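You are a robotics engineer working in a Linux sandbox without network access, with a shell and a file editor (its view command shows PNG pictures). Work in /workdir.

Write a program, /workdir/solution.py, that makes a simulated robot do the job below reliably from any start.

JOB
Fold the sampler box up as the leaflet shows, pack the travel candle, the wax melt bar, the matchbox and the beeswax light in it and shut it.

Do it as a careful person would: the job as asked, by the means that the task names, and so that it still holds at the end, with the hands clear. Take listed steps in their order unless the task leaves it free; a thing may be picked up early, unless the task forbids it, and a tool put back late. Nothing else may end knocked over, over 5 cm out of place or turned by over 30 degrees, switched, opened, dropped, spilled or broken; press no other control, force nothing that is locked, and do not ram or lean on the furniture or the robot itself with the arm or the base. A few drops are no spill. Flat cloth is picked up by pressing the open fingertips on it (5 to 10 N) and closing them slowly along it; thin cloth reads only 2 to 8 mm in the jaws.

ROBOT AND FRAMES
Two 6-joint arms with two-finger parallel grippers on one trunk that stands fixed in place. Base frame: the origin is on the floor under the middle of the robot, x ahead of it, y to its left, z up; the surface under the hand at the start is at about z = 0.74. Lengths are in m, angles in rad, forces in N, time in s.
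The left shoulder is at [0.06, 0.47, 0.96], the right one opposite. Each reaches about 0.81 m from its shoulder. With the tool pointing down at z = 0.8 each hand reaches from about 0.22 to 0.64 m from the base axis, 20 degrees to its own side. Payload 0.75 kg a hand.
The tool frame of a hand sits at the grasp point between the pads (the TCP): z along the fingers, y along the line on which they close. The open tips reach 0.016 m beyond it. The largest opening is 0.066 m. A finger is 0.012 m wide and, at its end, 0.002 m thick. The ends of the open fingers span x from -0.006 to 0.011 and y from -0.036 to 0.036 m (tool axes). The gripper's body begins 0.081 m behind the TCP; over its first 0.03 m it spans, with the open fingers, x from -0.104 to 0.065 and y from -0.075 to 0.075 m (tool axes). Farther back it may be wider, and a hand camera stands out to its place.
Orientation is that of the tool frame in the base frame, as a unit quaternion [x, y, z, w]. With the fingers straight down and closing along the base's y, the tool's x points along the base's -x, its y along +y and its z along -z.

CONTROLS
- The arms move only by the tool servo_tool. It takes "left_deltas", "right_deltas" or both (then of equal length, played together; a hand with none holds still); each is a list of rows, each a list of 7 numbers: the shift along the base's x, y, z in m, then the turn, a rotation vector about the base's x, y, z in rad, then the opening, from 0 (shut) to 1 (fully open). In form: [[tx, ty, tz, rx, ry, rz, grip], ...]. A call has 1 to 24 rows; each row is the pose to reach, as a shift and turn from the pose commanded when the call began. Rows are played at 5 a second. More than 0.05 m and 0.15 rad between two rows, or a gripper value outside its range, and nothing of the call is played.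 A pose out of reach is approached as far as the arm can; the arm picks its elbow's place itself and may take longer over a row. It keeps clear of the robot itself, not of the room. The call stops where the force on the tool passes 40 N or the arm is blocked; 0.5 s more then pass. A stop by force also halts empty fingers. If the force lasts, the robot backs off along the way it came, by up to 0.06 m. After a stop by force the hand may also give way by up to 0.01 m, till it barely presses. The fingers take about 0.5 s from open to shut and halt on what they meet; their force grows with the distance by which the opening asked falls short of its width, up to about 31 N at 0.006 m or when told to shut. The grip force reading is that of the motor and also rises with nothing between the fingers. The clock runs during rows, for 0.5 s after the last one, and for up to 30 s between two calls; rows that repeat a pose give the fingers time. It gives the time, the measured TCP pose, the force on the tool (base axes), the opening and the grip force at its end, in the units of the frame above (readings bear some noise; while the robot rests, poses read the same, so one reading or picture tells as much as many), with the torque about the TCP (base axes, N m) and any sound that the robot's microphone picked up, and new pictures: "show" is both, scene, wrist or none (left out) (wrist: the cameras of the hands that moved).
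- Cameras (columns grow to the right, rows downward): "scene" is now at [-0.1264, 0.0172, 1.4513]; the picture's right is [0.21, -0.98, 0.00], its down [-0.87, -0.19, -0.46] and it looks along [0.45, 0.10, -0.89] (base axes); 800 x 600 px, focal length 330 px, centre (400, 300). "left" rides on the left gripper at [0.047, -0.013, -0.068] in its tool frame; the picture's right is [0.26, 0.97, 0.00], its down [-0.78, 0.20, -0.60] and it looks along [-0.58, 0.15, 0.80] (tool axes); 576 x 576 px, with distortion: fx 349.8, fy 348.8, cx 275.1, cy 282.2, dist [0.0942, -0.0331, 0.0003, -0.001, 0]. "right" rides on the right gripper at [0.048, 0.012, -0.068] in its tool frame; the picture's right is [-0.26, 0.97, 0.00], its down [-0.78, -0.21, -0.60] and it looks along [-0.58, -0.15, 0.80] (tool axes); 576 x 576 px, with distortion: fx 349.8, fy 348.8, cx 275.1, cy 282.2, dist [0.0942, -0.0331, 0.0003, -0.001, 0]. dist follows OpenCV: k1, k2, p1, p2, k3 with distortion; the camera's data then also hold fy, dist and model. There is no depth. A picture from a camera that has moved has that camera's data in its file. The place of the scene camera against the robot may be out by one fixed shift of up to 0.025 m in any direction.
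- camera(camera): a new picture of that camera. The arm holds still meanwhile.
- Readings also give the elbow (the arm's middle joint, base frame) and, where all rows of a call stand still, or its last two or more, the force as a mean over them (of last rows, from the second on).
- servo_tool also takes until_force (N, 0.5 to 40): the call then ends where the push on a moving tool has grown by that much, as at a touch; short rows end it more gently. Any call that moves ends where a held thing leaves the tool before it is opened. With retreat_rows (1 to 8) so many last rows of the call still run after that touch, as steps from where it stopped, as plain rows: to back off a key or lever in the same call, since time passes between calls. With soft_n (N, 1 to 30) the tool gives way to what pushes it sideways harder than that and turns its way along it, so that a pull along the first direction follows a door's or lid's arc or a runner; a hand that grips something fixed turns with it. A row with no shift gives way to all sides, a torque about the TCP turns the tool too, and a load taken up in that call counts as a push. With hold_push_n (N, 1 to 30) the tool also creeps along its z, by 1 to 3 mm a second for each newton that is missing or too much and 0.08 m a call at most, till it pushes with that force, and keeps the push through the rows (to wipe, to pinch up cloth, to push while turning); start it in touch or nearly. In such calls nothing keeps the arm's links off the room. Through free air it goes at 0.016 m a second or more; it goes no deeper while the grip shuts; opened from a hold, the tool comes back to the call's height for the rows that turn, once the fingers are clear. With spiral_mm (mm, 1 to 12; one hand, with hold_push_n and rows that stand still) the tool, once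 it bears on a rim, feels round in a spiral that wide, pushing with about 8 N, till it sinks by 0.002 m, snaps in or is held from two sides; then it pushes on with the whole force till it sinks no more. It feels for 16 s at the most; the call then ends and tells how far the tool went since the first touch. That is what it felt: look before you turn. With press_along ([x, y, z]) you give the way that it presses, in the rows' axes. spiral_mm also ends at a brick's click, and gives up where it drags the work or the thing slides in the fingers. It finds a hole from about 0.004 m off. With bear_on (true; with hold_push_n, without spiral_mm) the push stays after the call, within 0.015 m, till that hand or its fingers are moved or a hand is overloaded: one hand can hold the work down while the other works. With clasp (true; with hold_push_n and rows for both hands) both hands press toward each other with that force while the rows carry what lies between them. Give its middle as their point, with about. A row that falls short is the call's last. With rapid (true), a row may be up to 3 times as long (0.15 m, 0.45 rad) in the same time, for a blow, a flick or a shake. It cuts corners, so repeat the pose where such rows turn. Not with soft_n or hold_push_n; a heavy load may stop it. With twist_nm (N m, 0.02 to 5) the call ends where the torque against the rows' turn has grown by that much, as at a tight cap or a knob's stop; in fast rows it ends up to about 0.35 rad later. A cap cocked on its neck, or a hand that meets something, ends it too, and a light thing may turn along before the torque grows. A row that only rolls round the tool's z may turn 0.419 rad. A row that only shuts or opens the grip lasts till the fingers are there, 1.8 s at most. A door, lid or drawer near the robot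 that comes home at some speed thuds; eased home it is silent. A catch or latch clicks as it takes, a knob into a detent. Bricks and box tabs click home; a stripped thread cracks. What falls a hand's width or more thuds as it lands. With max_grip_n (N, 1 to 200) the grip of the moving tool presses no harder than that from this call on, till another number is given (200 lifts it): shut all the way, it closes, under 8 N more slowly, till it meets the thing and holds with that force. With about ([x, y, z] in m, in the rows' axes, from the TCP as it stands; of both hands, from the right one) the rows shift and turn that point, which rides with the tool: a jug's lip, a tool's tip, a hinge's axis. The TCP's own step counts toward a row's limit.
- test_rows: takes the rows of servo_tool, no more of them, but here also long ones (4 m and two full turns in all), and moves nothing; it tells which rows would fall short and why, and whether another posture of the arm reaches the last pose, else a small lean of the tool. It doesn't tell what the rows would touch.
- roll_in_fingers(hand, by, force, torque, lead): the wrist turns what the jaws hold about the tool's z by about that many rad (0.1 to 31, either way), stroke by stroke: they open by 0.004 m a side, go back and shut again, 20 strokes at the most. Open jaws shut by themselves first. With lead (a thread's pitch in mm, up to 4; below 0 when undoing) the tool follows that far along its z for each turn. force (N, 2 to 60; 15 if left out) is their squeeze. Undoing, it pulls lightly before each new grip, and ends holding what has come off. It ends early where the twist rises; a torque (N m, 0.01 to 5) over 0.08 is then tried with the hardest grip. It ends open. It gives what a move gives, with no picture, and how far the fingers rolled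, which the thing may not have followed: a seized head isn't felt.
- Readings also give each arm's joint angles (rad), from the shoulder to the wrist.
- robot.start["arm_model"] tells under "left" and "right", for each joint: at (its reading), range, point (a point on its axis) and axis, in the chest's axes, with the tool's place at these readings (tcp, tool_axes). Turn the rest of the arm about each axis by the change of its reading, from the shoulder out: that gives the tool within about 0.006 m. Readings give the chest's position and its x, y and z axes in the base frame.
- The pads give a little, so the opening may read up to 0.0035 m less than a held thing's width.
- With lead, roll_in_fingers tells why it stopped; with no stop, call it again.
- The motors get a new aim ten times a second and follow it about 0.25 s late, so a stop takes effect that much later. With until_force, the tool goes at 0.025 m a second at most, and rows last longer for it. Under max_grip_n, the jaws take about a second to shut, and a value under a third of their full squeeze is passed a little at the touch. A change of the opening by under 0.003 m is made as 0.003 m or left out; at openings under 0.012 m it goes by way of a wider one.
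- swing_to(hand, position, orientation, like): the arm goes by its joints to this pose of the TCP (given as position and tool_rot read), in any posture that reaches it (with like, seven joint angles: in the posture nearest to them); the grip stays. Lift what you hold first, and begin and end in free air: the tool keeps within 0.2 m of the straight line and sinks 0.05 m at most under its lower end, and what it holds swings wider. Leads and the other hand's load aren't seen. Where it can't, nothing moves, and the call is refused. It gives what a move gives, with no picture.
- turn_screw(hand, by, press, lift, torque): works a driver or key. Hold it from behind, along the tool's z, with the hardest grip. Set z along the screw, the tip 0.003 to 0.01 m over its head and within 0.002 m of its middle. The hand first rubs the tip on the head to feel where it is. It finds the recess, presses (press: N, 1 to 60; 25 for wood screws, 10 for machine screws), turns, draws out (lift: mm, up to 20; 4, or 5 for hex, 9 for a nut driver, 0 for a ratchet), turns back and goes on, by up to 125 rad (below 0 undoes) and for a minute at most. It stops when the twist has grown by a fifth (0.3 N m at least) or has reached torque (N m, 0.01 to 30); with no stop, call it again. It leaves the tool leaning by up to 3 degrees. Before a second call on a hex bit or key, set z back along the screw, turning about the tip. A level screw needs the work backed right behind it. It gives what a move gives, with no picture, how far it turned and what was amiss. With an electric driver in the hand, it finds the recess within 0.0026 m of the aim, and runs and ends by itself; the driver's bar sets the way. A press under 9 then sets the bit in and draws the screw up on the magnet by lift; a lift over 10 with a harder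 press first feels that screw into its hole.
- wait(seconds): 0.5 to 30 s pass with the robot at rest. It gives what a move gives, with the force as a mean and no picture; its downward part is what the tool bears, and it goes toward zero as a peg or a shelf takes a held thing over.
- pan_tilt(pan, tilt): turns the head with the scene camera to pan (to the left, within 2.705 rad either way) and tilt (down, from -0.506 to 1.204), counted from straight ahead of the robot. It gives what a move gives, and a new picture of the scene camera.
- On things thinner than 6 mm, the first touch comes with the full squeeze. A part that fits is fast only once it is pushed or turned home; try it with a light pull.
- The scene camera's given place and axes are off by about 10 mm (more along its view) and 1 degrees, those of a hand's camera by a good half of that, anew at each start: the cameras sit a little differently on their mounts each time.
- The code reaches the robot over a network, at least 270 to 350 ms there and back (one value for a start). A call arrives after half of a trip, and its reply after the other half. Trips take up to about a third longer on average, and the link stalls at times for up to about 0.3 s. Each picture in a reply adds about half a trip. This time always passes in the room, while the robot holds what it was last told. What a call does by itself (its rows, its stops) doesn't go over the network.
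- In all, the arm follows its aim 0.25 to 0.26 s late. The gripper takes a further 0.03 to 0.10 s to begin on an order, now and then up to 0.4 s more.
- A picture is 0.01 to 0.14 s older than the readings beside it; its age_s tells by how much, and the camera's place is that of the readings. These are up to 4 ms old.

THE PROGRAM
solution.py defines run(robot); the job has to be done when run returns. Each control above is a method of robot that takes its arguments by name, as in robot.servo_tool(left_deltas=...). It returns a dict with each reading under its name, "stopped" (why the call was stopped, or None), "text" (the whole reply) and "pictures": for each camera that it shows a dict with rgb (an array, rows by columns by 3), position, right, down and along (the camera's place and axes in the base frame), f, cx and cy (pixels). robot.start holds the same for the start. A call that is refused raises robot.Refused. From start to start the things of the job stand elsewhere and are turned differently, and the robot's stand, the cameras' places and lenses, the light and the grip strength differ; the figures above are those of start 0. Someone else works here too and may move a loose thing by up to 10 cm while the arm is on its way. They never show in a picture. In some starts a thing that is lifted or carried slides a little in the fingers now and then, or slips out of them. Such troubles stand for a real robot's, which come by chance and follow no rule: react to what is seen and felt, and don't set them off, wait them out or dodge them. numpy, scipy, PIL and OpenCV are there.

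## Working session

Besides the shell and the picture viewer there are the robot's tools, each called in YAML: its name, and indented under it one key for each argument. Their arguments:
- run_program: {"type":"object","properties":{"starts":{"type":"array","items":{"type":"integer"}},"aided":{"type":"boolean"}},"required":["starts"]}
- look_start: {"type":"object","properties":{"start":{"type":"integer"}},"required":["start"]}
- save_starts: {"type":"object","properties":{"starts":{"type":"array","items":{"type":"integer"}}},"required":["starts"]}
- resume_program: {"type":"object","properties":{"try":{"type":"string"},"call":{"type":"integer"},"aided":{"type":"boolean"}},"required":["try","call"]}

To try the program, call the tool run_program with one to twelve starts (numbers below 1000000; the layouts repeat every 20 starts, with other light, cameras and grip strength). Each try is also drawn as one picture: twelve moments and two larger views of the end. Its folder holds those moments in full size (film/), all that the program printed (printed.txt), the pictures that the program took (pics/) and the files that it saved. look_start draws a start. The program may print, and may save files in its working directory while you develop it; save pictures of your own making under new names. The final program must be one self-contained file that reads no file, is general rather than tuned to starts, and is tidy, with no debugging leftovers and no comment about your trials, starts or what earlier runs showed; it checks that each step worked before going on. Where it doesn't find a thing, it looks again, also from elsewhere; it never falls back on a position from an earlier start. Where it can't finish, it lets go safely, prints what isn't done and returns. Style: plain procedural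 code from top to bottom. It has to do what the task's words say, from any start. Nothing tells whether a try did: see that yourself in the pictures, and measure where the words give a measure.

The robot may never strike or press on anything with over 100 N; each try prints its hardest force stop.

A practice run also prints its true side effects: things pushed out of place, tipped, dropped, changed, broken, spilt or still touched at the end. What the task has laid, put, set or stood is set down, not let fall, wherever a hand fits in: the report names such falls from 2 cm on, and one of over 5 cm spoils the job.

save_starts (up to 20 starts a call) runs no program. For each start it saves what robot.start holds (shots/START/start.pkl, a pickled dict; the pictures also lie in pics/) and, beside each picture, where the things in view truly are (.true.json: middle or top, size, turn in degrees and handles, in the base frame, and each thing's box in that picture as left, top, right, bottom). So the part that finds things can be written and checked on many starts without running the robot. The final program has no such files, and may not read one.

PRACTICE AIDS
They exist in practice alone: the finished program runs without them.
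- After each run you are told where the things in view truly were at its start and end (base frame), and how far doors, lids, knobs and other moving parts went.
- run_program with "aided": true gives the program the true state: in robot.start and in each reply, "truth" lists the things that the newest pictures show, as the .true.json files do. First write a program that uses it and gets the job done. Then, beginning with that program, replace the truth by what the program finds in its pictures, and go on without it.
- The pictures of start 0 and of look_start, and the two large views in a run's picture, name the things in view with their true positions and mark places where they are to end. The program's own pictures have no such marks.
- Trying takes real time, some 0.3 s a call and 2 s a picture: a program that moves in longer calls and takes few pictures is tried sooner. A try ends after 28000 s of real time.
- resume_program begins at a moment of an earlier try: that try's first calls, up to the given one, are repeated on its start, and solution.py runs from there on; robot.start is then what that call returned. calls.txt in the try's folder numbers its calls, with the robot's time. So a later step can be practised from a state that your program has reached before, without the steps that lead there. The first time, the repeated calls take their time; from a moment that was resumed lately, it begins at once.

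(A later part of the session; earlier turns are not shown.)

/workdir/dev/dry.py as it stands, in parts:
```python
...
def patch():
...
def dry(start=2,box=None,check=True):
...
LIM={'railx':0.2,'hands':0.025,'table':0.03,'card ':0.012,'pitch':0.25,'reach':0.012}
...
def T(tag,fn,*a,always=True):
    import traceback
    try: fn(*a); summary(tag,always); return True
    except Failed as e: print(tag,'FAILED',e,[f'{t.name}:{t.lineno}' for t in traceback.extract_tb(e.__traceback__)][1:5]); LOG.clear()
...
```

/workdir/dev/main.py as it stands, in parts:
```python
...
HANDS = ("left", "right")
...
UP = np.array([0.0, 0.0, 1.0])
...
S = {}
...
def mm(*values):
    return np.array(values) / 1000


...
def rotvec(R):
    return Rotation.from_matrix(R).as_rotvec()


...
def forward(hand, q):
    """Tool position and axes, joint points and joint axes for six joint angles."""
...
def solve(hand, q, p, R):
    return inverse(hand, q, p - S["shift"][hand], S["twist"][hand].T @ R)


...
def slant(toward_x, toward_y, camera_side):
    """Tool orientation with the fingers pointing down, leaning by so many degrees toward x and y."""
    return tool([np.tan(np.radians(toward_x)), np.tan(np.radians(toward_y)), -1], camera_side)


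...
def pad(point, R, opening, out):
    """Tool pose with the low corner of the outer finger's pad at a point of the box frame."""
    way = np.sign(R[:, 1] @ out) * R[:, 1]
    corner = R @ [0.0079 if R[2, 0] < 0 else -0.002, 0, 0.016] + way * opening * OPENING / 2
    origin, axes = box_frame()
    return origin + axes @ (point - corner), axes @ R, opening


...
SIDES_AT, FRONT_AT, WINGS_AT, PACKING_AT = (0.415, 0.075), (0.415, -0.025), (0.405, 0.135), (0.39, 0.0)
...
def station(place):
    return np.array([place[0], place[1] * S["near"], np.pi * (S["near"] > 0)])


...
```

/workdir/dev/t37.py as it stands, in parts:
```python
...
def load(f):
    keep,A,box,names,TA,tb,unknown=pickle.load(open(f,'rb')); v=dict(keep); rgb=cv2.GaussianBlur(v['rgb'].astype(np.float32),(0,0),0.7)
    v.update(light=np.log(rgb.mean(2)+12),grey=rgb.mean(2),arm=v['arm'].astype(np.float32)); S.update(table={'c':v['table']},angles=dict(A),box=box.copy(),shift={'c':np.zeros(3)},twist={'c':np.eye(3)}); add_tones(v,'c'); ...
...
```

```bash
cd /workdir; cat dev/tr.py; cat dev/lg.py; cat solution.py
```

```text
"""dev only: tracing wrappers round main.py"""
import sys,os,glob,pickle,time,traceback
import main as M
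from main import *
def short(n): return n if isinstance(n,str) else n[0].replace('front ','f').replace('back ','b')+('+' if n[1]>0 else '-')
TRUE={'front':'front wall','top':'wall top','inner':'inner wall','back':'back wall','lid':'lid','flap':'lid flap'}
for s,w in ((1,'right'),(-1,'left')):
    TRUE.update({('side',s):w+' side',('front ear',s):w+' front ear',('back ear',s):w+' back ear',('wing',s):w+' lid wing'})
D=dict(calls=0,shown={},loud=set(),quiet=False,t0=time.time(),save=True)
def fm(v,n=1): return '('+' '.join(f'{a:.{n}f}' for a in v)+')'
def truth(): return {x['name'].replace('sampler box ',''):x for x in S['reply'].get('truth',[])}
def true_angles(): t=truth(); return {k:t[v]['now'] for k,v in TRUE.items() if v in t}
def true_box(): t=truth().get('sampler box'); return t and np.r_[t['centre'][:2],np.radians(t['yaw'])]
def tstr():
    t=truth()
    if not t: return ''
    A=true_angles(); s=' '.join(f'{short(k)}={v:.0f}' for k,v in A.items() if abs(D['shown'].get(k,0)-v)>1.5); D['shown'].update({k:v for k,v in A.items() if abs(D['shown'].get(k,0)-v)>1.5})
    b=t.get('sampler box')
    if b:
        now=np.r_[np.array(b['centre'])*1000-[0,0,741],b['yaw']]
        if np.abs(wrap(now-D.get('box',0),360)).max()>2 or b['tilt']: s+=f" box={fm(now,0)}"+(f" tilt={b['tilt']}" if b['tilt'] else ''); D['box']=now
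    return s and 'T:'+s
def inbox(p): o,B=box_frame(); return fm((p-o)@B*1000,0)
def say(*a): print(f"#{D['calls']}",*a,flush=True,file=None if D.get('print') else open('trace.txt','a'))
M.print=lambda *a:(print(*a),say(*a))
def caller(k=2): f=sys._getframe(k); return f.f_code.co_name
O={k:getattr(M,k) for k in('call','read_box','best_fit','push','find_item','find_box','attempt','fit_mount','shut_fingers')}
def call(name,**a):
    r=O['call'](name,**a); D['calls']+=1
    for l in r['text'].split('\n'):
        if 'heard' in l: say(l[:60])
    if name=='servo_tool':
        for h in HANDS:
            F=np.array(r[h+'_contact_force']); m=np.linalg.norm(F); D.setdefault('log',[]).append((D['calls'],h,S['command'][h],joints(h),F,np.array(r[h+'_moment']),S['side'][h],S['goal'][h]))
            if m>D.get('force',30):
                f=sys._getframe(1)
                while f.f_back and f.f_code.co_name in('drive','push','settle','travel','shut_fingers'): f=f.f_back
                say('F',h[0],f'{m:.0f}',fm(F,0),f'{f.f_code.co_name}:{f.f_lineno}',*([fm((pose(h)[0]-S['holding'][h][0][0])*1000),fm(S['side'][h],0)] if h in S['holding'] else []))
    if r.get('stopped') and name=='servo_tool': say('STOP',r['stopped'][:70])
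    return r
def best_fit(*a):
    r=O['best_fit'](*a); D.setdefault('fits',[]).extend([r]*(len(a)<5)); return r
def draw(view,x,angles,tag):
    im=(255*(view['rgb'][:,:,::-1]/255.)**0.8).astype(np.uint8).copy()
    cv2.drawContours(im,cv2.findContours(view['arm'].astype(np.uint8),cv2.RETR_LIST,cv2.CHAIN_APPROX_NONE)[0],-1,(255,0,255),1)
    e=visible_edges(corrected(view,x),angles)
    for u,c in zip(e['pixel'],e['crease']): cv2.circle(im,tuple(u.round().astype(int)),1,(255,128,0) if c else (0,200,0),-1)
    cv2.imwrite(f"fit{tag}.jpg",im)
def read_box(hand,view,unknown=None,first=False):
    box,A=S['box'].copy(),dict(S['angles']); t0=time.time(); D['fits']=[]; ok=O['read_box'](hand,view,unknown,first); x,angles,counts,_=max(D['fits'],key=merit); names=list(unknown or {}); TA=true_angles()
    if not D['quiet'] or not ok or names:
        say(f"look {hand[0]} {share_found(counts):.2f}"+('' if ok else ' FAILED'),f"r={fm(np.degrees(x[:3]),0)} d={fm(x[3:6]*1000,0)}",
          ' '.join(f"{short(k)}={angles.get(k,0):.0f}"+(f"/{TA[k]:.0f}" if k in TA else '')+(f"[{counts[family([k]),0].sum():.0f}]" if counts[family([k]),0].sum()<20 else '') for k in names),
          (D['shown'].update({k:TA[k] for k in names if k in TA}) or tstr()),f'{time.time()-t0:.0f}s'*(time.time()-t0>12),*[f'!{short(k)}={angles.get(k,0):.0f}/{v:.0f}' for k,v in TA.items() if k not in names and abs(angles.get(k,0)-v)>5])
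    save(D['calls'])
    new=S['box']; S['box']=box; tag=f"{D['calls']:04d}{hand[0]}"; draw(view,x,angles,tag); S['box']=new
    keep={k:v for k,v in view.items() if k in('rgb','p','R','focal','centre','dist','tcp')}; keep['arm']=view['arm'].astype(np.uint8); keep['table']=S['table'].get(hand)
    os.makedirs('views',exist_ok=True); pickle.dump((keep,A,box,names,TA,true_box(),unknown),open(f"views/{tag}.pkl",'wb'))
    return ok
def rep(h,tag=''):
    r=S['reply']; p,R=pose(h)
    say(tag,h[0],f"tip={inbox(p+R@[0.003,0,0.016])} miss={fm((p-goal(h)[0])@box_frame()[1]*1000,0)} F={fm(np.array(r[h+'_contact_force'])@box_frame()[1],0)} w={r[h+'_width']*1000:.0f}",tstr())
def push(hand,stroke,**o):
    who=caller()
    if who not in D['loud']: return O['push'](hand,stroke,**o)
    n=D.get('chunk',99)
    for k in range(0,len(stroke),n):
        O['push'](hand,stroke[k:k+n],**o); r=S['reply']; O['call']('camera',camera=D.get('camera',hand)); D['calls']+=1; rep(hand,who)
def find_item(view,name,guess,reach):
    p=O['find_item'](view,name,guess,reach); t=truth().get(name); e=''
    if t and p is not None: e='err '+fm((p[:2]-t['centre'][:2])*1000,0)+f" {np.degrees(wrap(p[2]-np.radians(t['yaw']),np.radians(ITEMS[name]['period']))):.0f}"
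    if p is None or not D['quiet']: say('spy',name.split()[-1],p is not None and fm(p[:2]*1000,0),e)
    return p
def find_box(view,*a):
    p,s=O['find_box'](view,*a); say(f'find_box {s:.2f}',fm(p*[1000,1000,57.3],0),tstr()); return p,s
def fit_mount(*a):
    r=O['fit_mount'](*a); say(f'mount {r[1]:.2f}'); return r
def save(tag):
    pickle.dump((D['calls'],{k:(v.astype(np.float16) if k in('room','busy') else v) for k,v in S.items() if k not in('robot','reply')}),open(f"state_{tag}.pkl",'wb'))
def attempt(robot,step,*a):
    save(D['calls']); say('==',step.__name__,*a,f"t={S['reply']['time']:.0f} real={time.time()-D['t0']:.0f}"); return O['attempt'](robot,step,*a)
for k in O: setattr(M,k,globals().get(k) if k!='shut_fingers' else O[k])
def resume(robot,run,tag):
    S.update(robot=robot,reply=robot.start,clicks=0,load=None,table={},scene=np.zeros(6),items={},near=1); st=pickle.load(open(sorted(glob.glob(f'/workdir/runs/{run}*'))[0]+f'/state_{tag}.pkl','rb'))
    if isinstance(st,dict): st=(st['calls'],{k:v for k,v in st.items() if k not in('table',)})
    D['calls']=st[0]; S.update(st[1]); return roles()
def peek(tag='',cam='scene'): call('camera',camera=cam); say(tag,tstr())
def sync(): call('camera',camera='scene'); S['angles'].update(true_angles())
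def mark(tag): save(tag); say('saved',tag)
def steps(robot,first,last=99):
    for _,*st in M.STEPS[first:last]:
        if not attempt(robot,*st): return False
    return True
def guarded(fn):
    def run(robot):
        try: fn(robot)
        except Exception as e: print('ERR',repr(e),[f'{t.name}:{t.lineno}' for t in traceback.extract_tb(e.__traceback__)][1:7])
        mark('z'); pickle.dump(D.get('log'),open('log.pkl','wb'))
    return run
import sys,glob,pickle; sys.path.insert(0,'/workdir/dev')
from main import *
import main as M
d=glob.glob('/workdir/runs/'+sys.argv[1])[0]; a,b=int(sys.argv[2]),int(sys.argv[3])
sts=sorted(int(f.split('_')[-1][:-4]) for f in glob.glob(d+'/state_[0-9]*.pkl')); S.update(pickle.load(open(d+f'/state_{max(s for s in sts if s<=a)}.pkl','rb'))[1])
o,B=box_frame(); fm=lambda v,n=0:'('+' '.join(f'{a:.{n}f}' for a in v)+')'; line={}
for c,h,cmd,q,F,Mo,side,g in pickle.load(open(d+'/log.pkl','rb')):
    if a<=c<=b:
        p,R=true_pose(h,q); line[c]=line.get(c,'')+f" {h[0]} tip{fm((p+R@[0.003,0,0.016]-o)@B*1000)} miss{fm((p-true_pose(h,g)[0])@B*1000)} F{fm(F@B)} q5={np.degrees(q[4]):.0f} |"
for c in line: print(c,line[c])
if len(sys.argv)>4:
    import dry; Q={}; C={}
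    for c,h,cmd,q,F,Mo,side,g in pickle.load(open(d+'/log.pkl','rb')):
        if a<=c<=b:
            Q[h]=q; C[h]=cmd
            if h=='right': print(c,dry.gaps(Q,S['grip'],S['angles'])['hands'],dry.gaps(C,S['grip'],S['angles'])['hands'],*[(k[0],np.degrees(Q[k]).round(1),((C[k]-Q[k])*1000).round()) for k in HANDS])
import sys; sys.path.insert(0,'/workdir/dev')
from tr import *
@guarded
def run(robot):
    M.begin(robot); M.TRIES=2; D.update(loud={'raise_front','tuck_flap','press_lid','lower_lid'},chunk=4,force=33)
    print(steps(robot,0))
```

```bash
cd /workdir; ls runs | tail -30; awk -F'[# ]' '$2>=275' runs/096_start4/trace.txt | cut -c1-210 | head -90; python dev/lg.py 096_start4 318 345
```

```text
077_start2
078_start2
079_start2
080_start2
081_start2
082_start2
083_start2
084_start2
085_start2
086_start0
087_start0
088_start0
089_start0
090_start0
091_start0
092_start1
092_start18
092_start4
093_start0
093_start1
093_start18
093_start4
094_start0
095_start0
096_start1
096_start12
096_start18
096_start4
096_start7
096_start9
#276 look r 0.95 r=(0 -0 -0) d=(0 -0 0) bear-=88/88  
#279 == roll_front t=619 real=811
#281 look r 0.95 r=(-0 0 -0) d=(-2 -1 1)   
#285 look r 0.86 r=(-0 -1 -1) d=(7 -2 3)   
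#290 F r 39 (1 0 39) hold:934
#291 F r 37 (2 1 36) watch:921 (1.6 -3.2 4.9) (1 1 1 -1 1 -1)
#292 look l 0.91 r=(-2 -1 1) d=(-15 -14 5) front=1/0 top=0/-0 inner=1 T:side+=89 bear+=77 side-=92 bear-=82 box=(410 -20 1 178) tilt=1  !bear-=87/82
#293 F r 36 (2 -1 36) pry:978 (1.5 -3.8 4.5) (1 1 1 -1 1 -1)
#294 F r 35 (2 0 35) pry:979 (1.5 -3.9 4.5) (1 1 1 -1 1 -1)
#296 F r 36 (5 1 36) pry:989 (1.2 -3.3 4.5) (1 1 1 -1 1 -1)
#297 F r 35 (3 -0 35) withdraw:949 (1.2 -4.3 3.6) (1 1 1 -1 1 -1)
#298 F r 35 (3 0 35) watch:921 (1.1 -4.4 3.6) (1 1 1 -1 1 -1)
#299 look l 0.87 r=(-2 -0 0) d=(1 6 -5) front=29/27 top=1/1 inner=0/1 T:back=3 box=(409 -22 5 178) tilt=3  !bear-=87/81
#300 F r 35 (2 0 35) raise_front:1074 (1.2 -5.1 3.5) (1 1 1 -1 1 -1)
#301 F r 36 (2 -0 36) raise_front:1075 (1.2 -5.2 3.4) (1 1 1 -1 1 -1)
#302 F r 36 (3 -4 36) raise_front:1080 (1.2 -5.3 3.4) (1 1 1 -1 1 -1)
#303 raise_front l tip=(4 -129 66) miss=(-2 -0 1) F=(-0 -2 -5) w=0 T:front=48 top=3 inner=3 bear-=80 box=(409 -22 4 178) tilt=3
#304 F r 34 (3 -4 34) raise_front:1080 (1.2 -5.3 3.3) (1 1 1 -1 1 -1)
#305 raise_front l tip=(6 -87 76) miss=(-2 -1 -1) F=(4 -6 2) w=0 T:front=80 fear+=89 box=(409 -22 4 178) tilt=2
#306 F r 33 (1 -3 33) raise_front:1080 (1.2 -5.3 3.3) (1 1 1 -1 1 -1)
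#307 raise_front l tip=(8 -76 75) miss=(-1 -0 -1) F=(5 -6 2) w=0 T:front=89 fear-=90 box=(409 -22 4 178) tilt=2
#309 raise_front l tip=(12 -57 66) miss=(-1 -4 0) F=(8 -10 3) w=0 T:top=49 inner=9 fear+=94 fear-=94 box=(409 -22 3 178) tilt=2
#311 raise_front l tip=(10 -50 54) miss=(-0 -1 4) F=(10 -12 5) w=0 T:top=68 inner=12 back=0 fear+=91 bear-=77 box=(410 -22 0 177)
#312 F r 37 (4 -2 36) raise_front:1082 (1.3 -5.6 2.6) (1 1 1 -1 1 -1)
#313 raise_front l tip=(7 -41 34) miss=(-6 3 11) F=(-4 2 8) w=0 T:top=71 inner=50 fear+=90 fear-=90 bear-=75
#315 raise_front l tip=(12 -43 23) miss=(-0 4 5) F=(-1 4 6) w=0 T:front=86 top=84 inner=52 side+=91 bear-=69
#319 look l 0.70 r=(-0 -0 2) d=(-1 5 4) front=39/51 top=74/48 inner=7/28 T:fear+=88 fear-=88  !bear+=82/76 !bear-=87/68
#324 STOP stopped in row 3 (left hand): the held thing left the tool; the comman
#325 STOP stopped in row 2 (left hand): the held thing left the tool; the comman
#338 roll front: the inner wall's tabs have not clicked home
#342 find_box 0.88 (420 -32 -183) T:top=25 inner=72 bear-=71 box=(416 -26 0 178)
#342 spy bar (556 -397) err (5 -6) 2
#342 spy matchbox (364 -420) err (5 -8) -3
#342 spy candle (606 -297) err (4 0) -0
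#342 spy light (447 405) err (3 1) -15
#344 look r 0.64 r=(-0 1 -2) d=(2 1 -3)  T:side+=84 side-=85  !front=40/52 !inner=7/72 !bear-=86/71
#348 look r 0.89 r=(-0 -1 -1) d=(6 -2 2)    !front=40/52 !top=74/25 !inner=7/72 !bear-=86/71
#355 look l 0.88 r=(0 -0 1) d=(-13 -12 2) front=45/52 top=63/25 inner=37/72 T:fear+=86 bear+=76 side-=84  !bear-=86/71
#363 STOP stopped in row 4 (left hand): the held thing left the tool; the comman
#364 STOP stopped in row 1 (left hand): the held thing left the tool; the comman
#368 STOP stopped in row 4 (left hand): the held thing left the tool; the comman
#378 roll front: the inner wall's tabs have not clicked home
#378 saved z
318  l tip(85 -132 102) miss(2 2 0) F(-4 5 -1) q5=53 | r tip(11 48 7) miss(-10 -8 24) F(-4 -1 30) q5=31 |
320  l tip(4 -92 32) miss(-1 -2 0) F(6 -2 2) q5=43 | r tip(11 48 7) miss(-10 -8 24) F(-4 -2 30) q5=31 |
321  l tip(6 -85 37) miss(2 1 0) F(2 -1 -3) q5=43 | r tip(11 48 7) miss(-10 -8 24) F(-3 -2 30) q5=31 |
322  l tip(6 -55 58) miss(-5 -10 -3) F(10 -18 7) q5=43 | r tip(11 48 6) miss(-13 -1 21) F(-1 7 29) q5=31 |
323  l tip(9 -54 32) miss(-3 -10 1) F(13 -20 10) q5=48 | r tip(11 48 6) miss(-12 -2 22) F(-1 5 31) q5=32 |
324  l tip(9 -57 24) miss(-3 -10 10) F(-5 6 1) q5=56 | r tip(11 48 7) miss(-12 -4 23) F(1 0 6) q5=31 |
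325  l tip(9 -58 15) miss(-3 -8 2) F(3 -3 1) q5=66 | r tip(10 48 6) miss(-12 -4 22) F(1 3 6) q5=31 |
326  l tip(8 -58 15) miss(-3 -7 1) F(9 -18 10) q5=66 | r tip(10 49 6) miss(-12 -4 23) F(-1 7 23) q5=32 |
327  l tip(8 -59 10) miss(1 -2 -1) F(-2 2 5) q5=65 | r tip(10 48 6) miss(-11 -7 24) F(1 5 26) q5=31 |
328  l tip(8 -60 9) miss(1 -2 -2) F(-1 2 5) q5=65 | r tip(12 110 91) miss(0 1 -5) F(-5 -5 -4) q5=39 |
329  l tip(8 -61 -1) miss(0 1 -0) F(3 -6 7) q5=80 | r tip(13 112 92) miss(1 2 1) F(-4 -3 -4) q5=40 |
330  l tip(6 -59 6) miss(0 2 2) F(-3 4 -3) q5=81 | r tip(14 112 92) miss(1 2 1) F(-4 -3 -3) q5=40 |
331  l tip(6 -69 1) miss(0 -1 -5) F(-9 12 -4) q5=78 | r tip(14 112 92) miss(1 2 1) F(-4 -3 -2) q5=40 |
332  l tip(6 -77 1) miss(1 1 -3) F(-8 10 -3) q5=75 | r tip(14 112 92) miss(1 3 1) F(-3 -3 -3) q5=40 |
333  l tip(6 -77 -0) miss(-2 3 7) F(-2 2 0) q5=65 | r tip(13 112 93) miss(1 3 2) F(-1 -3 -3) q5=40 |
334  l tip(5 -78 -2) miss(-4 4 9) F(-4 6 18) q5=65 | r tip(14 113 93) miss(1 3 2) F(-2 -2 -4) q5=40 |
335  l tip(5 -77 -1) miss(-0 0 0) F(-6 7 -1) q5=65 | r tip(14 113 94) miss(1 3 2) F(-1 -1 -2) q5=40 |
336  l tip(5 -78 63) miss(-0 -1 -5) F(1 -2 -4) q5=72 | r tip(13 112 94) miss(1 3 2) F(-2 -2 -3) q5=40 |
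337  l tip(4 -78 66) miss(-1 1 3) F(-1 1 -4) q5=73 | r tip(5 230 124) miss(2 1 1) F(-5 -3 -2) q5=53 |
338  l tip(4 -77 67) miss(-1 1 4) F(-2 2 -3) q5=73 | r tip(1 257 129) miss(3 2 -1) F(-2 -1 -3) q5=56 |
339  l tip(4 -79 130) miss(0 -1 3) F(2 -1 -4) q5=81 | r tip(1 258 130) miss(-0 0 0) F(-4 -3 -2) q5=56 |
340  l tip(4 -78 132) miss(-0 1 2) F(0 -1 -3) q5=82 | r tip(-0 256 190) miss(-2 -2 0) F(0 -0 -3) q5=66 |
341  l tip(96 -450 249) miss(1 3 -1) F(-6 1 0) q5=84 | r tip(77 426 254) miss(-1 -1 -0) F(-6 -2 1) q5=78 |
343  l tip(98 -451 249) miss(2 -1 -0) F(-5 1 -1) q5=84 | r tip(45 107 119) miss(-0 2 4) F(3 6 -0) q5=62 |
345  l tip(9 -285 125) miss(0 0 -1) F(5 -2 1) q5=60 | r tip(45 105 120) miss(-0 -2 0) F(3 4 -0) q5=62 |
```

```bash
cd /workdir; ls runs/096_start4 | head -5; ls runs/096_start4/pics | tail -30 | tr '\n' ' '; cat dev/mont.py; sed -n 1,12p runs/096_start4/calls.txt; grep -n "^32[0-9]\|^33[0-9]" runs/096_start4/calls.txt | cut -c1-200
```

```text
calls.txt
film
film.png
fit0005l.jpg
fit0007r.jpg
331_right.json 331_right.png 338_left.json 338_left.png 346_left.json 346_left.png 350_left.json 350_left.png 352_left.json 352_left.png 354_left.json 354_left.png 356_left.json 356_left.png 358_left.json 358_left.png 360_left.json 360_left.png 362_left.json 362_left.png 367_left.json 367_left.png 391_scene.json 391_scene.png 393_right.json 393_right.png 397_right.json 397_right.png 404_left.json 404_left.png import sys,glob,cv2,numpy as np
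# usage: mont.py rundir(or 'last') cols scale names...
d=sys.argv[1]
if d=='last': d=sorted(glob.glob('/workdir/runs/*'))[-1]
elif not d.startswith('/'): d=glob.glob('/workdir/runs/'+d+'*')[0]
cols=int(sys.argv[2]); sc=float(sys.argv[3]); names=sys.argv[4:]
fs=[]
for n in names:
    if n.startswith('last'):
        fs+=sorted(glob.glob(d+'/pics/*.png'))[-int(n[4:]):]
    else: fs+=sorted(glob.glob(d+'/pics/'+n+'*.png')) or sorted(glob.glob(d+'/'+n+'*.png')) or sorted(glob.glob(d+'/'+n+'*.jpg'))
ims=[]
for f in fs:
    im=cv2.imread(f)
    if im.shape[:2]==(600,800): im=im[100:484,208:592]
    im=cv2.resize(im,(576,576),interpolation=cv2.INTER_CUBIC)
    im=(255*(im/255.)**0.75).astype(np.uint8)
    im=cv2.resize(im,None,fx=sc,fy=sc,interpolation=cv2.INTER_AREA if sc<1 else cv2.INTER_CUBIC)
    cv2.putText(im,f.split('/')[-1][:-4],(4,16),0,0.55,(0,255,255),2); ims.append(im)
while len(ims)%cols: ims.append(ims[0]*0)
cv2.imwrite('/workdir/pics/m.png',np.vstack([np.hstack(ims[r:r+cols]) for r in range(0,len(ims),cols)]))
1 1.3 s pan_tilt
2 5.1 s servo_tool
3 5.5 s camera
4 10.1 s servo_tool
5 10.5 s camera
6 15.1 s servo_tool
7 15.3 s camera
8 20.2 s servo_tool
9 20.5 s camera
10 24.8 s servo_tool
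11 25.1 s camera
12 27.0 s servo_tool
320:320 701.9 s servo_tool
321:321 703.1 s servo_tool
322:322 705.7 s servo_tool
323:323 708.0 s servo_tool
324:324 709.7 s servo_tool
325:325 711.7 s servo_tool
326:326 712.7 s servo_tool
327:327 713.9 s servo_tool
328:328 715.8 s servo_tool
329:329 718.1 s servo_tool
330:330 720.1 s servo_tool
331:331 721.6 s servo_tool
332:332 723.4 s servo_tool
333:333 725.6 s servo_tool
334:334 727.6 s servo_tool
335:335 729.5 s servo_tool
336:336 731.2 s servo_tool
337:337 736.9 s servo_tool
338:338 738.8 s servo_tool
339:339 741.0 s servo_tool
```

```bash
cd /workdir; python dev/mont.py 096_start4 4 0.7 350_left 352_left 354_left 356_left 358_left 360_left 362_left 367_left
```

```text
(no output)
```

View /workdir/pics/m.png

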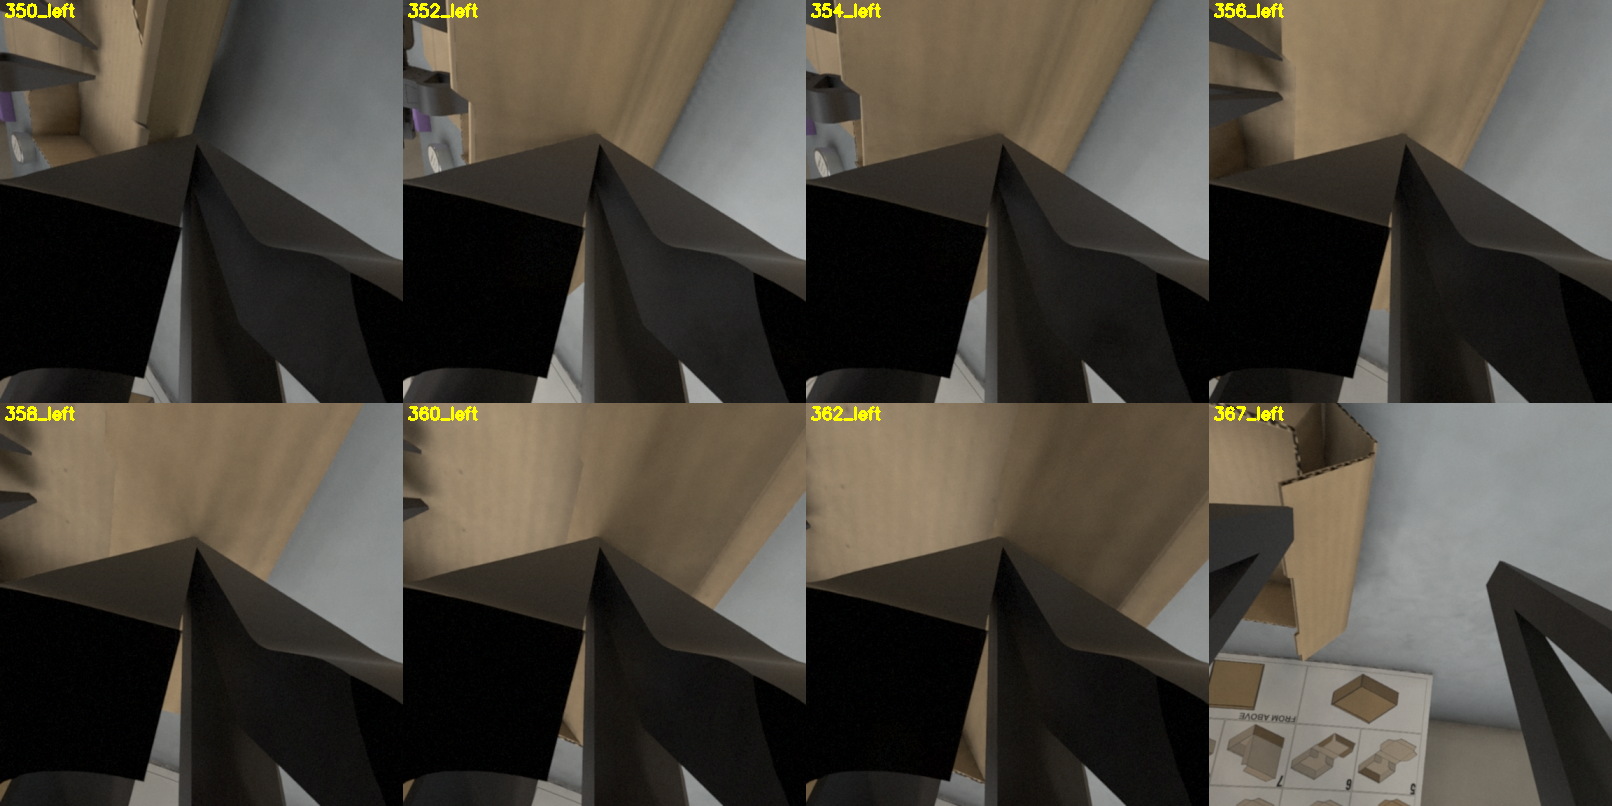

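```bash
cd /workdir/dev; cat dry.py; cat t30.py; cat t35.py; for s in 1 7 9 4; do echo == $s; grep -n "box=\|== raise_sides\|cannot" ../runs/096_start$s/trace.txt | head -8 | cut -c1-150; done
```

```text
"""dev only: clearances and dry runs of main.py"""
import main as M, pickle, json, sys
from main import *
from scipy.spatial import cKDTree
def _hull(A,B,n=14):
    A,B=np.array(A,float),np.array(B,float); out=[]
    for k in np.linspace(0,1,n):
        Q=A+(B-A)*k
        for a,b in zip(Q,np.roll(Q,-1,0)): out+=list(np.linspace(a,b,max(2,int(np.linalg.norm(b-a)/6)+1)))
    return np.array(out)
def _box(x0,x1,y0,y1,z0,z1):
    g=[np.linspace(a,b,int(abs(b-a)/7)+2) for a,b in((x0,x1),(y0,y1),(z0,z1))]
    P=np.stack(np.meshgrid(*g,indexing='ij'),-1); m=np.ones(P.shape[:3],bool); m[1:-1,1:-1,1:-1]=False; return P[m]
_rect=lambda x0,x1,y0,y1,z:[(x0,y0,z),(x1,y0,z),(x1,y1,z),(x0,y1,z)]
FINGER=np.vstack([_hull(_rect(-2,7.9,0,2.1,16),_rect(-29,28,4,24,-56),19),_hull(_rect(-29,28,4,24,-56),_rect(-22,22,3,23,-81),5)])
BODY={'rail':_box(-26,26,-76,76,-108,-81),'plate':_box(-44,-26,-30,30,-110,-92),'motor':_box(-48,14,-20,20,-146,-108),
 'cam':np.vstack([_box(40,65,-24,24,-102,-76),_box(26,45,-18,18,-100,-90)]),
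 'd405':np.vstack([_hull([(-72,-22,-122),(-72,22,-122),(-88,22,-148),(-88,-22,-148)],[(-112,-22,-100),(-112,22,-100),(-130,22,-128),(-130,-22,-128)],8),_box(-75,-48,-20,20,-146,-122)]),
 'wrist':_box(-28,28,-28,28,-200,-146)}
def cloud(hand,q,grip):
    p,R=true_pose(hand,q); pts=forward(hand,q)[2]; w=grip*OPENING*500
    parts={'finger':np.vstack([(FINGER+[0,w,0])*[1,s,1] for s in(1,-1)]),**BODY}
    out={k:p+v/1000@R.T for k,v in parts.items()}
    a=unit(pts[2]-pts[4]); u=unit(np.cross(a,UP)); v=np.cross(a,u)
    out['forearm']=np.array([pts[4]+a*t+0.033*(u*np.cos(k)+v*np.sin(k)) for t in np.arange(0,0.2,0.015) for k in np.arange(0,6.28,0.5)])
    return out
def panel_dist(P,angles):
    R,t=fold(angles); best=(9,None)
    for i,n in enumerate(NAMES):
        L=(P-t[i])@R[i]; o=cv2.convexHull(PANELS[n]['outline'].astype(np.float32))[:,0]; sd=unit(np.roll(o,-1,0)-o)
        d=-(sd[:,0]*(L[:,1:2]-o[:,1])-sd[:,1]*(L[:,:1]-o[:,0])).min(1); z=np.abs(L[:,2]-CARD/2)-CARD/2
        dist=np.where((d>0)|(z>0),np.hypot(np.maximum(d,0),np.maximum(z,0)),np.maximum(d,z)).min()
        if dist<best[0]: best=(dist,n)
    return best
def gaps(qs,grips,angles):
    C={h:cloud(h,qs[h],grips[h]) for h in HANDS}; out={}
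    lab={h:np.array([k for k,v in C[h].items() for _ in v]) for h in HANDS}; A,B=[np.vstack(list(C[h].values())) for h in HANDS]
    d,i=cKDTree(B).query(A,distance_upper_bound=0.06); k=d.argmin()
    out['hands']=(min(d[k],0.06),f"{lab['left'][k]}/{lab['right'][min(i[k],len(B)-1)]}")
    for h in HANDS:
        body=np.vstack([v for k,v in C[h].items() if k!='finger']); l=lab[h][len(C[h]['finger']):]; k=body[:,2].argmin()
        out['table '+h[0]]=(body[k,2]-TABLE,l[k]); low=body[body[:,2]<TABLE+0.26]
        if len(low): out['card '+h[0]]=panel_dist(low[::2],angles)
    return out

class Rb: pass
LOG=[]
def note(e):
    f=sys._getframe(2); names=[]
    while f and len(names)<6:
        if f.f_code.co_filename.endswith('main.py'): names.append((f.f_code.co_name,f.f_lineno))
        f=f.f_back
    w=names[0][0] if names else ''; names=[n for n in names if n[0] not in('travel','push','settle','shut_fingers')]; w+=f':{names[0][1]}' if names else ''
    LOG.append({k:(v[0],f'{v[1]} {w}'.strip()) for k,v in e.items()})
def fake_drive(paths,touch=False,**o):
    rows=schedule(paths); S['ncalls']+=(len(rows)+23)//24; S['nrows']+=len(rows)
    for k,row in enumerate(rows):
        for h,st in row.items():
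            S['command'][h],S['goal'][h],S['side'][h],S['grip'][h]=st
            q=S['goal'][h]; pts=forward(h,q)[2]; p,R=forward(h,q)[:2]
            note({'pitch '+h[0]:(abs(q[4]),''),'reach '+h[0]:(0.608-np.linalg.norm(pts[4]-pts[1]),''),'railx '+h[0]:(min((p+R@[0,y,-0.095])[0] for y in(-0.076,0.076)),'')})
        if S['check'] and (k%3==0 or k==len(rows)-1): note({a:(v[0],f'{v[1]} {k}/{len(rows)}') for a,v in gaps(S['goal'],S['grip'],S['angles']).items()})
def after(name,fn):
    old=getattr(M,name)
    def w(*a,**k): r=old(*a,**k); fn(*a,**k); return r
    setattr(M,name,w)
def patch():
    M.drive=fake_drive; M.joints=lambda h:S['goal'][h] if h in S['goal'] else np.array(S['reply'][h+'_joint angles'])[JOINTS]
    M.look=lambda *a,**k:True; M.pose=goal; M.call=lambda *a,**k:None; M.spy=lambda *a:0.0; M.holds=lambda *a:True
    after('pry',lambda h,name,edge,R,end,*a:S['angles'].update({k:min(0.45*v,M.angle_of(k)+18) if v>30 else 0.4*v for k,v in end.items()}))
    after('sweep',lambda h,name,edge,R,end,*a:S['angles'].update({name:0.6*end}))
    after('swing_ear',lambda h,name,end:S['angles'].update({name:88}))
    after('raise_front',lambda h:S['angles'].update(front=52,top=56,inner=14))
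    after('roll',lambda h:S.update(clicks=2) or S['angles'].update(front=90,top=90,inner=90))
    after('withdraw',lambda h,way:S['angles'].update(back=89,lid=84,flap=92) if abs(way[1]+0.04)<1e-6 else None)
    after('lift_lid',lambda h,*a:S['angles'].update(back=22,lid=10))
def dry(start=2,box=None,check=True):
    r=Rb(); r.start=pickle.load(open(f'/workdir/shots/{start}/start.pkl','rb')); begin(r); t={}
    for cam in ('scene','left','right'): t.update({x['name']:x for x in json.load(open(f'/workdir/shots/{start}/pics/000_{cam}.true.json'))['things']})
    T=lambda n:np.r_[t[n]['centre'][:2],np.radians(t[n]['yaw'])]
    S.update(box=T('sampler box') if box is None else np.r_[box[:2],np.radians(box[2])],check=check,ncalls=0,nrows=0,items={n:T(n) for n in ITEMS if n in t},things=t); LOG.clear()
    S['near']=1 if np.cos(S['box'][2])<0 else -1
    S['room']=np.ones((341,341)); change=way_to(station(SIDES_AT))
    S["busy"] = M.clearance(footprint(box_parts(), [S["box"] + share * change for share in shares(change)] + [station(FRONT_AT)]))
    step_aside(); LOG.clear()
    return roles()
LIM={'railx':0.2,'hands':0.025,'table':0.03,'card ':0.012,'pitch':0.25,'reach':0.012}
def summary(tag='',always=True):
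    worst={}
    for e in LOG:
        for k,v in e.items():
            if k not in worst or v[0]<worst[k][0]: worst[k]=v
    LOG.clear(); s=' '.join(f"{k}={v[0]*(57.3 if k[0]=='p' else 1000):.0f}({v[1]})" for k,v in sorted(worst.items()) if v[0]<LIM[k[:5]])
    if s or always: print(tag,'|',s)
def T(tag,fn,*a,always=True):
    import traceback
    try: fn(*a); summary(tag,always); return True
    except Failed as e: print(tag,'FAILED',e,[f'{t.name}:{t.lineno}' for t in traceback.extract_tb(e.__traceback__)][1:5]); LOG.clear()
def detail(*names):
    for name in names:
        def mk(name,old):
            def w(*a,**k):
                summary('   ..',False); r=old(*a,**k); summary(f'   {name} {a[0][0]} {a[1] if len(a)>1 and isinstance(a[1],(str,tuple)) else ""}',False); return r
            return w
        setattr(M,name,mk(name,getattr(M,name)))
def short(n): return n if isinstance(n,str) else n[0].replace('front ','f').replace('back ','b')+('+' if n[1]>0 else '-')
def synth(hand,where=None):
    for h in HANDS: S['reply'][h+'_width']=S['grip'][h]*OPENING
    p,R=goal(hand); gp,gR=S['given'][hand]
    v=make_view(S['robot'].start['pictures'][hand]); v.update(p=p+R@gp,R=R@gR,tcp=p); mark_arms(v,hand); return v
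def quality(v,angles,names,target=None):
    e=visible_edges(v,angles); prior=np.r_[0.01,0.01,0.04,0.01,0.01,0.004,[10.0]*len(names)]
    def f(x):
        R,t=fold({**angles,**{n:angles.get(n,0)+d for n,d in zip(names,x[6:])}})
        return (project(corrected(v,x),np.einsum('nij,nj->ni',R[e['panel']],e['flat'])+t[e['panel']])*e['normal']).sum(1)
    x=np.zeros(len(prior)); J=np.stack([(f(x+d)-f(x))/0.01 for d in np.diag(prior)*0.01],1); w=np.where(e['crease'],0.2,1)/4.0**2
    sd=np.sqrt(np.diag(np.linalg.inv(J.T@(J*w[:,None])+np.eye(len(x)))))*prior
    cut=[(np.isin(e['panel'],family([n]))&~e['crease']).sum() for n in names]
    return (~e['crease']).sum(),e['crease'].sum(),sd,cut
def qlook(hand,unknown=None,first=False):
    names=list(unknown or {}); c,k,sd,cut=quality(synth(hand),S['angles'],names)
    f=sys._getframe(1)
    while f.f_code.co_name in('watch','hold','w'): f=f.f_back
    s=f"{f.f_code.co_name}:{f.f_lineno} {hand[0]} cut={c} crease={k} yaw={sd[2]*57.3:.1f} xyz={(sd[3:6]*1000).round(1)} "+' '.join(f"{short(n)}@{M.angle_of(n):.0f}:{a:.1f}[{m}]" for n,a,m in zip(names,sd[6:],cut))
    if s!=S.get('lastq'): print(s)
    S['lastq']=s; return True
import sys; sys.path.insert(0,'/workdir/dev')
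from dry import *
patch(); LIM.update(railx=0.17,table=0.018,hands=0.0); LIM["card "]=-9
for start in map(int,sys.argv[1:]):
    dry(start,check=False); print('start',start,S['box'].round(2))
    for name,fn,*a in M.STEPS[1:]:
        if a and a[0] in ITEMS and a[0] not in S['items']: continue
        T(name,fn,*a,always=False)
    print(S['ncalls'],S['nrows'])
import sys; sys.path.insert(0,'/workdir/dev')
from dry import *
patch(); detail('pry','sweep','raise_front','roll','lift_lid','swing_ear','watch'); LIM.update(railx=0.17,table=0.02,hands=0.035); LIM['card ']=0.004
M.pushing=lambda h,w,*a:true_pose(h,solve(h,S['goal'][h],*w[:2])[0])+w[2:]
dry(2); S["box"]=station(SIDES_AT)
a,b=map(int,sys.argv[1:3])
for i,(name,fn,*x) in enumerate(M.STEPS):
    if i<5 or i>=b or (x and x[0] in ITEMS): continue
    S['check']=i>=a; S['box']=station({5:SIDES_AT,6:SIDES_AT,7:FRONT_AT,8:FRONT_AT,9:WINGS_AT}.get(i,PACKING_AT))
    if i>=a: T(name,fn,*x)
    else:
        import io,contextlib
        with contextlib.redirect_stdout(io.StringIO()): fn(*x)
        LOG.clear()
== 1
2:#3 find_box 0.96 (486 -78 28) T: box=(482 -72 0 29)
22:#34 == raise_sides t=66 real=71
26:#53 look r 0.98 r=(-1 -0 -10) d=(-39 7 -1)  T: box=(437 -82 1 10) 
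29:#69 look r 0.96 r=(-0 0 -2) d=(-13 1 -0)  T: box=(425 -80 1 3) 
32:#78 raise sides: the right hand cannot reach [ 0.535 -0.086  0.766]
41:#98 look r 0.93 r=(-0 0 -1) d=(-6 1 0)  T: box=(421 -80 1 2) 
44:#117 look r 0.99 r=(0 -0 0) d=(1 -1 0) side+=11/12 T: box=(420 -77 0 1) 
48:#146 look l 0.99 r=(0 -0 2) d=(-6 -2 0) side-=4/4 T: box=(423 -79 0 -1) 
== 7
2:#3 find_box 0.74 (484 107 158) T: box=(454 77 0 157)
22:#35 == raise_sides t=62 real=60
26:#52 look l 0.99 r=(-0 -0 6) d=(-39 -1 0)  T: box=(434 75 1 172) 
29:#68 look l 0.99 r=(-0 0 4) d=(-26 1 0)  T: box=(426 76 1 174) 
32:#83 look l 0.98 r=(-0 -0 2) d=(-14 1 0)  T: box=(418 77 1 176) 
35:#96 raise sides: the left hand cannot reach [0.535 0.09  0.746]
43:#112 look l 0.97 r=(0 -0 1) d=(-9 7 -3) side-=0/0 T: box=(417 73 0 176) 
44:#117 raise sides: the left hand cannot reach [0.535 0.087 0.749]
== 9
2:#3 find_box 0.94 (474 114 166) T: box=(460 78 0 166)
19:#21 == raise_sides t=43 real=51
23:#36 look l 0.98 r=(-0 -0 6) d=(-31 -3 -0)  T: box=(431 75 1 173) 
26:#53 look l 0.98 r=(-0 0 3) d=(-16 1 -0)  T: box=(422 74 1 176) 
29:#63 raise sides: the left hand cannot reach [0.539 0.082 0.766]
38:#79 raise sides: the left hand cannot reach [0.539 0.082 0.766]
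== 4
2:#3 find_box 0.92 (455 154 169) T: box=(453 160 0 168)
22:#35 == raise_sides t=68 real=74
26:#51 look l 0.98 r=(-1 -1 1) d=(-12 -12 -0)  T: box=(417 86 1 178) 
29:#64 look l 0.97 r=(-0 0 -0) d=(-0 -0 0)  T: box=(411 78 1 179) 
32:#82 look l 0.99 r=(0 0 0) d=(-3 3 0) side-=9/9 T: box=(413 75 0 179) 
38:#111 find_box 0.92 (438 76 -180) T: box=(432 78 1 -179)
46:#126 look l 0.94 r=(-0 0 -0) d=(-2 -0 -0)  T: box=(415 76 1 180)  !side+=0/20
49:#147 look r 0.95 r=(-0 0 -0) d=(-0 -2 1) side+=38/38 T: box=(414 79 0 180) 
```

```bash
cd /workdir; python dev/lg.py 096_start7 40 68 | cut -c1-150; python dev/lg.py 096_start1 42 52 | cut -c1-150
```

```text
40  l tip(-1 -122 85) miss(-1 1 -0) F(4 -0 1) q5=67 | r tip(2 201 9) miss(2 1 2) F(-1 -3 2) q5=42 |
41  l tip(-1 -122 85) miss(-1 1 -0) F(3 -0 1) q5=67 | r tip(-1 199 7) miss(-1 -1 -0) F(3 7 3) q5=41 |
42  l tip(-2 -122 85) miss(-1 1 -1) F(4 0 1) q5=67 | r tip(-2 200 4) miss(-3 -5 8) F(-3 -2 12) q5=41 |
43  l tip(-4 -119 97) miss(-4 1 3) F(-8 -0 -2) q5=68 | r tip(-2 200 4) miss(-3 -5 8) F(-2 -2 14) q5=41 |
45  l tip(-5 -122 9) miss(-0 -1 1) F(7 -1 2) q5=59 | r tip(-2 200 4) miss(-4 -5 8) F(-3 -3 14) q5=41 |
46  l tip(-5 -123 5) miss(-5 2 11) F(5 2 14) q5=58 | r tip(-2 200 4) miss(-4 -5 8) F(-4 -3 12) q5=41 |
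47  l tip(82 -103 5) miss(-4 -3 8) F(-8 -1 3) q5=39 | r tip(-32 201 4) miss(4 -6 9) F(7 7 13) q5=47 |
48  l tip(83 -100 4) miss(-4 -4 8) F(-4 -3 4) q5=39 | r tip(-37 201 4) miss(6 -7 9) F(8 6 13) q5=47 |
49  l tip(81 -100 63) miss(-2 -0 -1) F(1 0 -4) q5=47 | r tip(-38 200 64) miss(-1 -1 -0) F(2 1 -3) q5=55 |
50  l tip(80 -100 64) miss(-0 -0 1) F(-1 0 -3) q5=47 | r tip(-88 334 131) miss(3 -0 1) F(-4 -6 -1) q5=56 |
51  l tip(84 -101 90) miss(2 -2 -1) F(-1 -0 2) q5=52 | r tip(-88 335 131) miss(0 1 -0) F(-4 -5 -2) q5=56 |
53  l tip(85 -101 89) miss(1 0 -1) F(-0 -0 2) q5=52 | r tip(-47 200 93) miss(-3 3 -1) F(3 7 0) q5=58 |
55  l tip(86 -101 89) miss(1 0 -1) F(-0 0 2) q5=52 | r tip(-34 204 8) miss(0 1 0) F(-2 -2 2) q5=46 |
56  l tip(85 -101 88) miss(1 -0 -2) F(-0 1 1) q5=52 | r tip(-35 202 4) miss(-2 -7 9) F(-3 -3 15) q5=45 |
57  l tip(53 -101 94) miss(1 3 1) F(6 -1 0) q5=57 | r tip(-34 202 4) miss(-2 -7 9) F(-2 -2 16) q5=45 |
59  l tip(42 -111 8) miss(-2 -1 1) F(5 0 2) q5=47 | r tip(-34 202 4) miss(-2 -7 9) F(-2 -2 16) q5=45 |
60  l tip(45 -110 5) miss(0 0 -2) F(-0 -0 2) q5=47 | r tip(-34 202 4) miss(-2 -7 9) F(-1 -2 16) q5=45 |
61  l tip(44 -109 10) miss(-1 1 3) F(1 -1 -4) q5=47 | r tip(-34 202 4) miss(-2 -7 9) F(-2 -1 17) q5=45 |
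62  l tip(46 -109 5) miss(2 0 -2) F(-1 -1 2) q5=47 | r tip(-34 202 4) miss(-2 -7 9) F(-2 -2 17) q5=45 |
63  l tip(43 -110 4) miss(-7 2 9) F(-3 3 15) q5=46 | r tip(-34 202 4) miss(-2 -7 9) F(-2 -2 14) q5=45 |
64  l tip(81 -103 4) miss(-6 -3 8) F(-7 -1 2) q5=39 | r tip(-33 203 4) miss(-2 -8 9) F(4 5 11) q5=47 |
65  l tip(78 -106 67) miss(-3 -3 2) F(-0 0 -2) q5=48 | r tip(-35 201 64) miss(-2 -2 -0) F(1 2 -3) q5=55 |
66  l tip(77 -106 68) miss(-0 -0 1) F(-0 1 -4) q5=48 | r tip(-87 332 129) miss(3 -3 -1) F(-5 -6 -2) q5=57 |
67  l tip(85 -99 88) miss(4 1 -3) F(-1 -1 1) q5=51 | r tip(-87 333 129) miss(0 2 -0) F(-3 -5 -2) q5=57 |
42  l tip(1 201 4) miss(2 -5 9) F(-1 -5 12) q5=42 | r tip(3 -118 99) miss(3 2 5) F(-6 -0 2) q5=81 |
44  l tip(1 201 4) miss(2 -5 9) F(1 -5 12) q5=42 | r tip(-5 -122 5) miss(-2 -2 -2) F(2 0 1) q5=70 |
45  l tip(1 201 4) miss(2 -5 9) F(1 -5 11) q5=42 | r tip(-3 -118 6) miss(0 1 -1) F(-10 0 2) q5=70 |
46  l tip(1 201 4) miss(2 -5 9) F(0 -5 11) q5=42 | r tip(-0 -122 11) miss(3 -3 4) F(9 -0 -3) q5=70 |
47  l tip(1 201 4) miss(2 -5 9) F(-0 -4 11) q5=42 | r tip(-7 -119 5) miss(-4 1 -3) F(-5 -1 4) q5=70 |
48  l tip(1 201 4) miss(2 -5 9) F(0 -6 10) q5=42 | r tip(-2 -119 4) miss(7 3 11) F(4 1 15) q5=69 |
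49  l tip(32 202 5) miss(-1 -5 10) F(-5 8 12) q5=47 | r tip(-119 -83 5) miss(7 -3 8) F(9 -2 3) q5=40 |
50  l tip(32 200 65) miss(0 -2 -1) F(-1 2 -3) q5=55 | r tip(-119 -84 64) miss(0 -1 -0) F(-1 0 -4) q5=48 |
51  l tip(97 334 132) miss(-0 2 2) F(3 -5 -1) q5=58 | r tip(-118 -84 66) miss(1 -0 2) F(1 -0 -3) q5=48 |
52  l tip(97 334 132) miss(-0 1 -0) F(2 -4 -2) q5=58 | r tip(-121 -82 87) miss(-1 -0 -3) F(-1 -0 1) q5=53 |
```

```bash
cd /workdir/dev; cp main.py main_v2.py; cat > t40.py <<'E'
import sys; sys.path.insert(0,'/workdir/dev')
from dry import *
patch(); LIM.update(railx=0.15,table=0.0,hands=0.0,reach=0.1,pitch=0.3); LIM["card "]=-9
for x,y in [(0.415,0.075),(0.408,0.075),(0.408,0.085),(0.405,0.09),(0.40,0.085),(0.40,0.075)]:
    dry(2,check=False); M.SIDES_AT=(x,y); S['box']=station((x,y))
    T(f'{x,y} sides',M.raise_sides); T('   fears',M.fold_ears,'front')
E
python t40.py
```

```text
(0.415, 0.075) sides | reach l=23(travel:1002) reach r=49(push:989)
   fears | reach l=54(push:1024) reach r=62(travel:921)
(0.408, 0.075) sides | reach l=29(travel:1002) reach r=53(push:989)
   fears | reach l=60(push:1024) reach r=66(travel:921)
(0.408, 0.085) sides | reach l=34(travel:1002) reach r=44(push:989)
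   fears | reach l=66(push:1024) reach r=58(travel:921)
(0.405, 0.09) sides | reach l=40(travel:1002) reach r=42(push:989)
   fears | reach l=71(push:1024) reach r=55(travel:921)
(0.4, 0.085) sides | reach l=41(travel:1002) reach r=49(push:989)
   fears | reach l=72(push:1024) reach r=62(travel:921)
(0.4, 0.075) sides | reach l=36(travel:1002) reach r=57(push:989)
   fears | reach l=66(push:1024) reach r=70(travel:921)
```

```bash
cd /workdir/dev; cat > t41.py <<'E'
import sys,pickle; sys.path.insert(0,'/workdir/dev')
from main import *
S.update(pickle.load(open('/workdir/runs/096_start7/state_112.pkl','rb'))[1])
print(S['box']*[1,1,57.3],S['shift'],{h:np.degrees(rotvec(S['twist'][h])).round(1) for h in HANDS}); print(np.degrees(S['arm']['left']['range']).round().T)
n=1;R=slant(8*n,25,-Y); out=-X
for box in (S['box'].copy(),station(SIDES_AT),station((0.405,0.085))):
  S['box']=box
  for z in (0.11,0.02,0.004):
    w=pad(mm(-143,-15,0)+z*UP,R,1,out); q,short=solve('left',S['goal']['left'],*w[:2]); pts=forward('left',q)[2]
    print(z,w[0].round(3),np.degrees(q).round(),round(short,4),np.linalg.norm(pts[4]-pts[1]).round(3))
E
python t41.py
```

```text
[ 4.23347203e-01  6.98894349e-02 -1.83248350e+02] {'left': array([-0.00021028, -0.00055898, -0.00416636]), 'right': array([0.00021028, 0.00055898, 0.00395433])} {'left': array([ 2.3, -2.2, -3.3]), 'right': array([ 3.9, -0.9,  3.8])}
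[[-173. -102.    4. -173. -103. -173.]
 [ 173.   68.  176.  173.  124.  173.]]
0.11 [0.537 0.078 0.872] [ 31.  61.  30.  28.  84. -59.] 0.0 0.598
0.02 [0.537 0.078 0.782] [ 31.  66.  37.  30.  73. -65.] 0.0 0.591
0.004 [0.537 0.078 0.766] [ 31.  68.  37.  30.  72. -66.] 0.0 0.591
0.11 [0.528 0.09  0.872] [ 30.  53.  45.  29.  76. -60.] 0.0 0.58
0.02 [0.528 0.09  0.782] [ 30.  60.  49.  31.  67. -66.] 0.0 0.572
0.004 [0.528 0.09  0.766] [ 30.  61.  49.  31.  65. -67.] 0.0 0.573
0.11 [0.518 0.1   0.872] [ 30.  49.  53.  29.  73. -62.] 0.0 0.566
0.02 [0.518 0.1   0.782] [ 30.  56.  57.  31.  64. -68.] 0.0 0.559
0.004 [0.518 0.1   0.766] [ 30.  58.  57.  32.  62. -69.] 0.0 0.559
```

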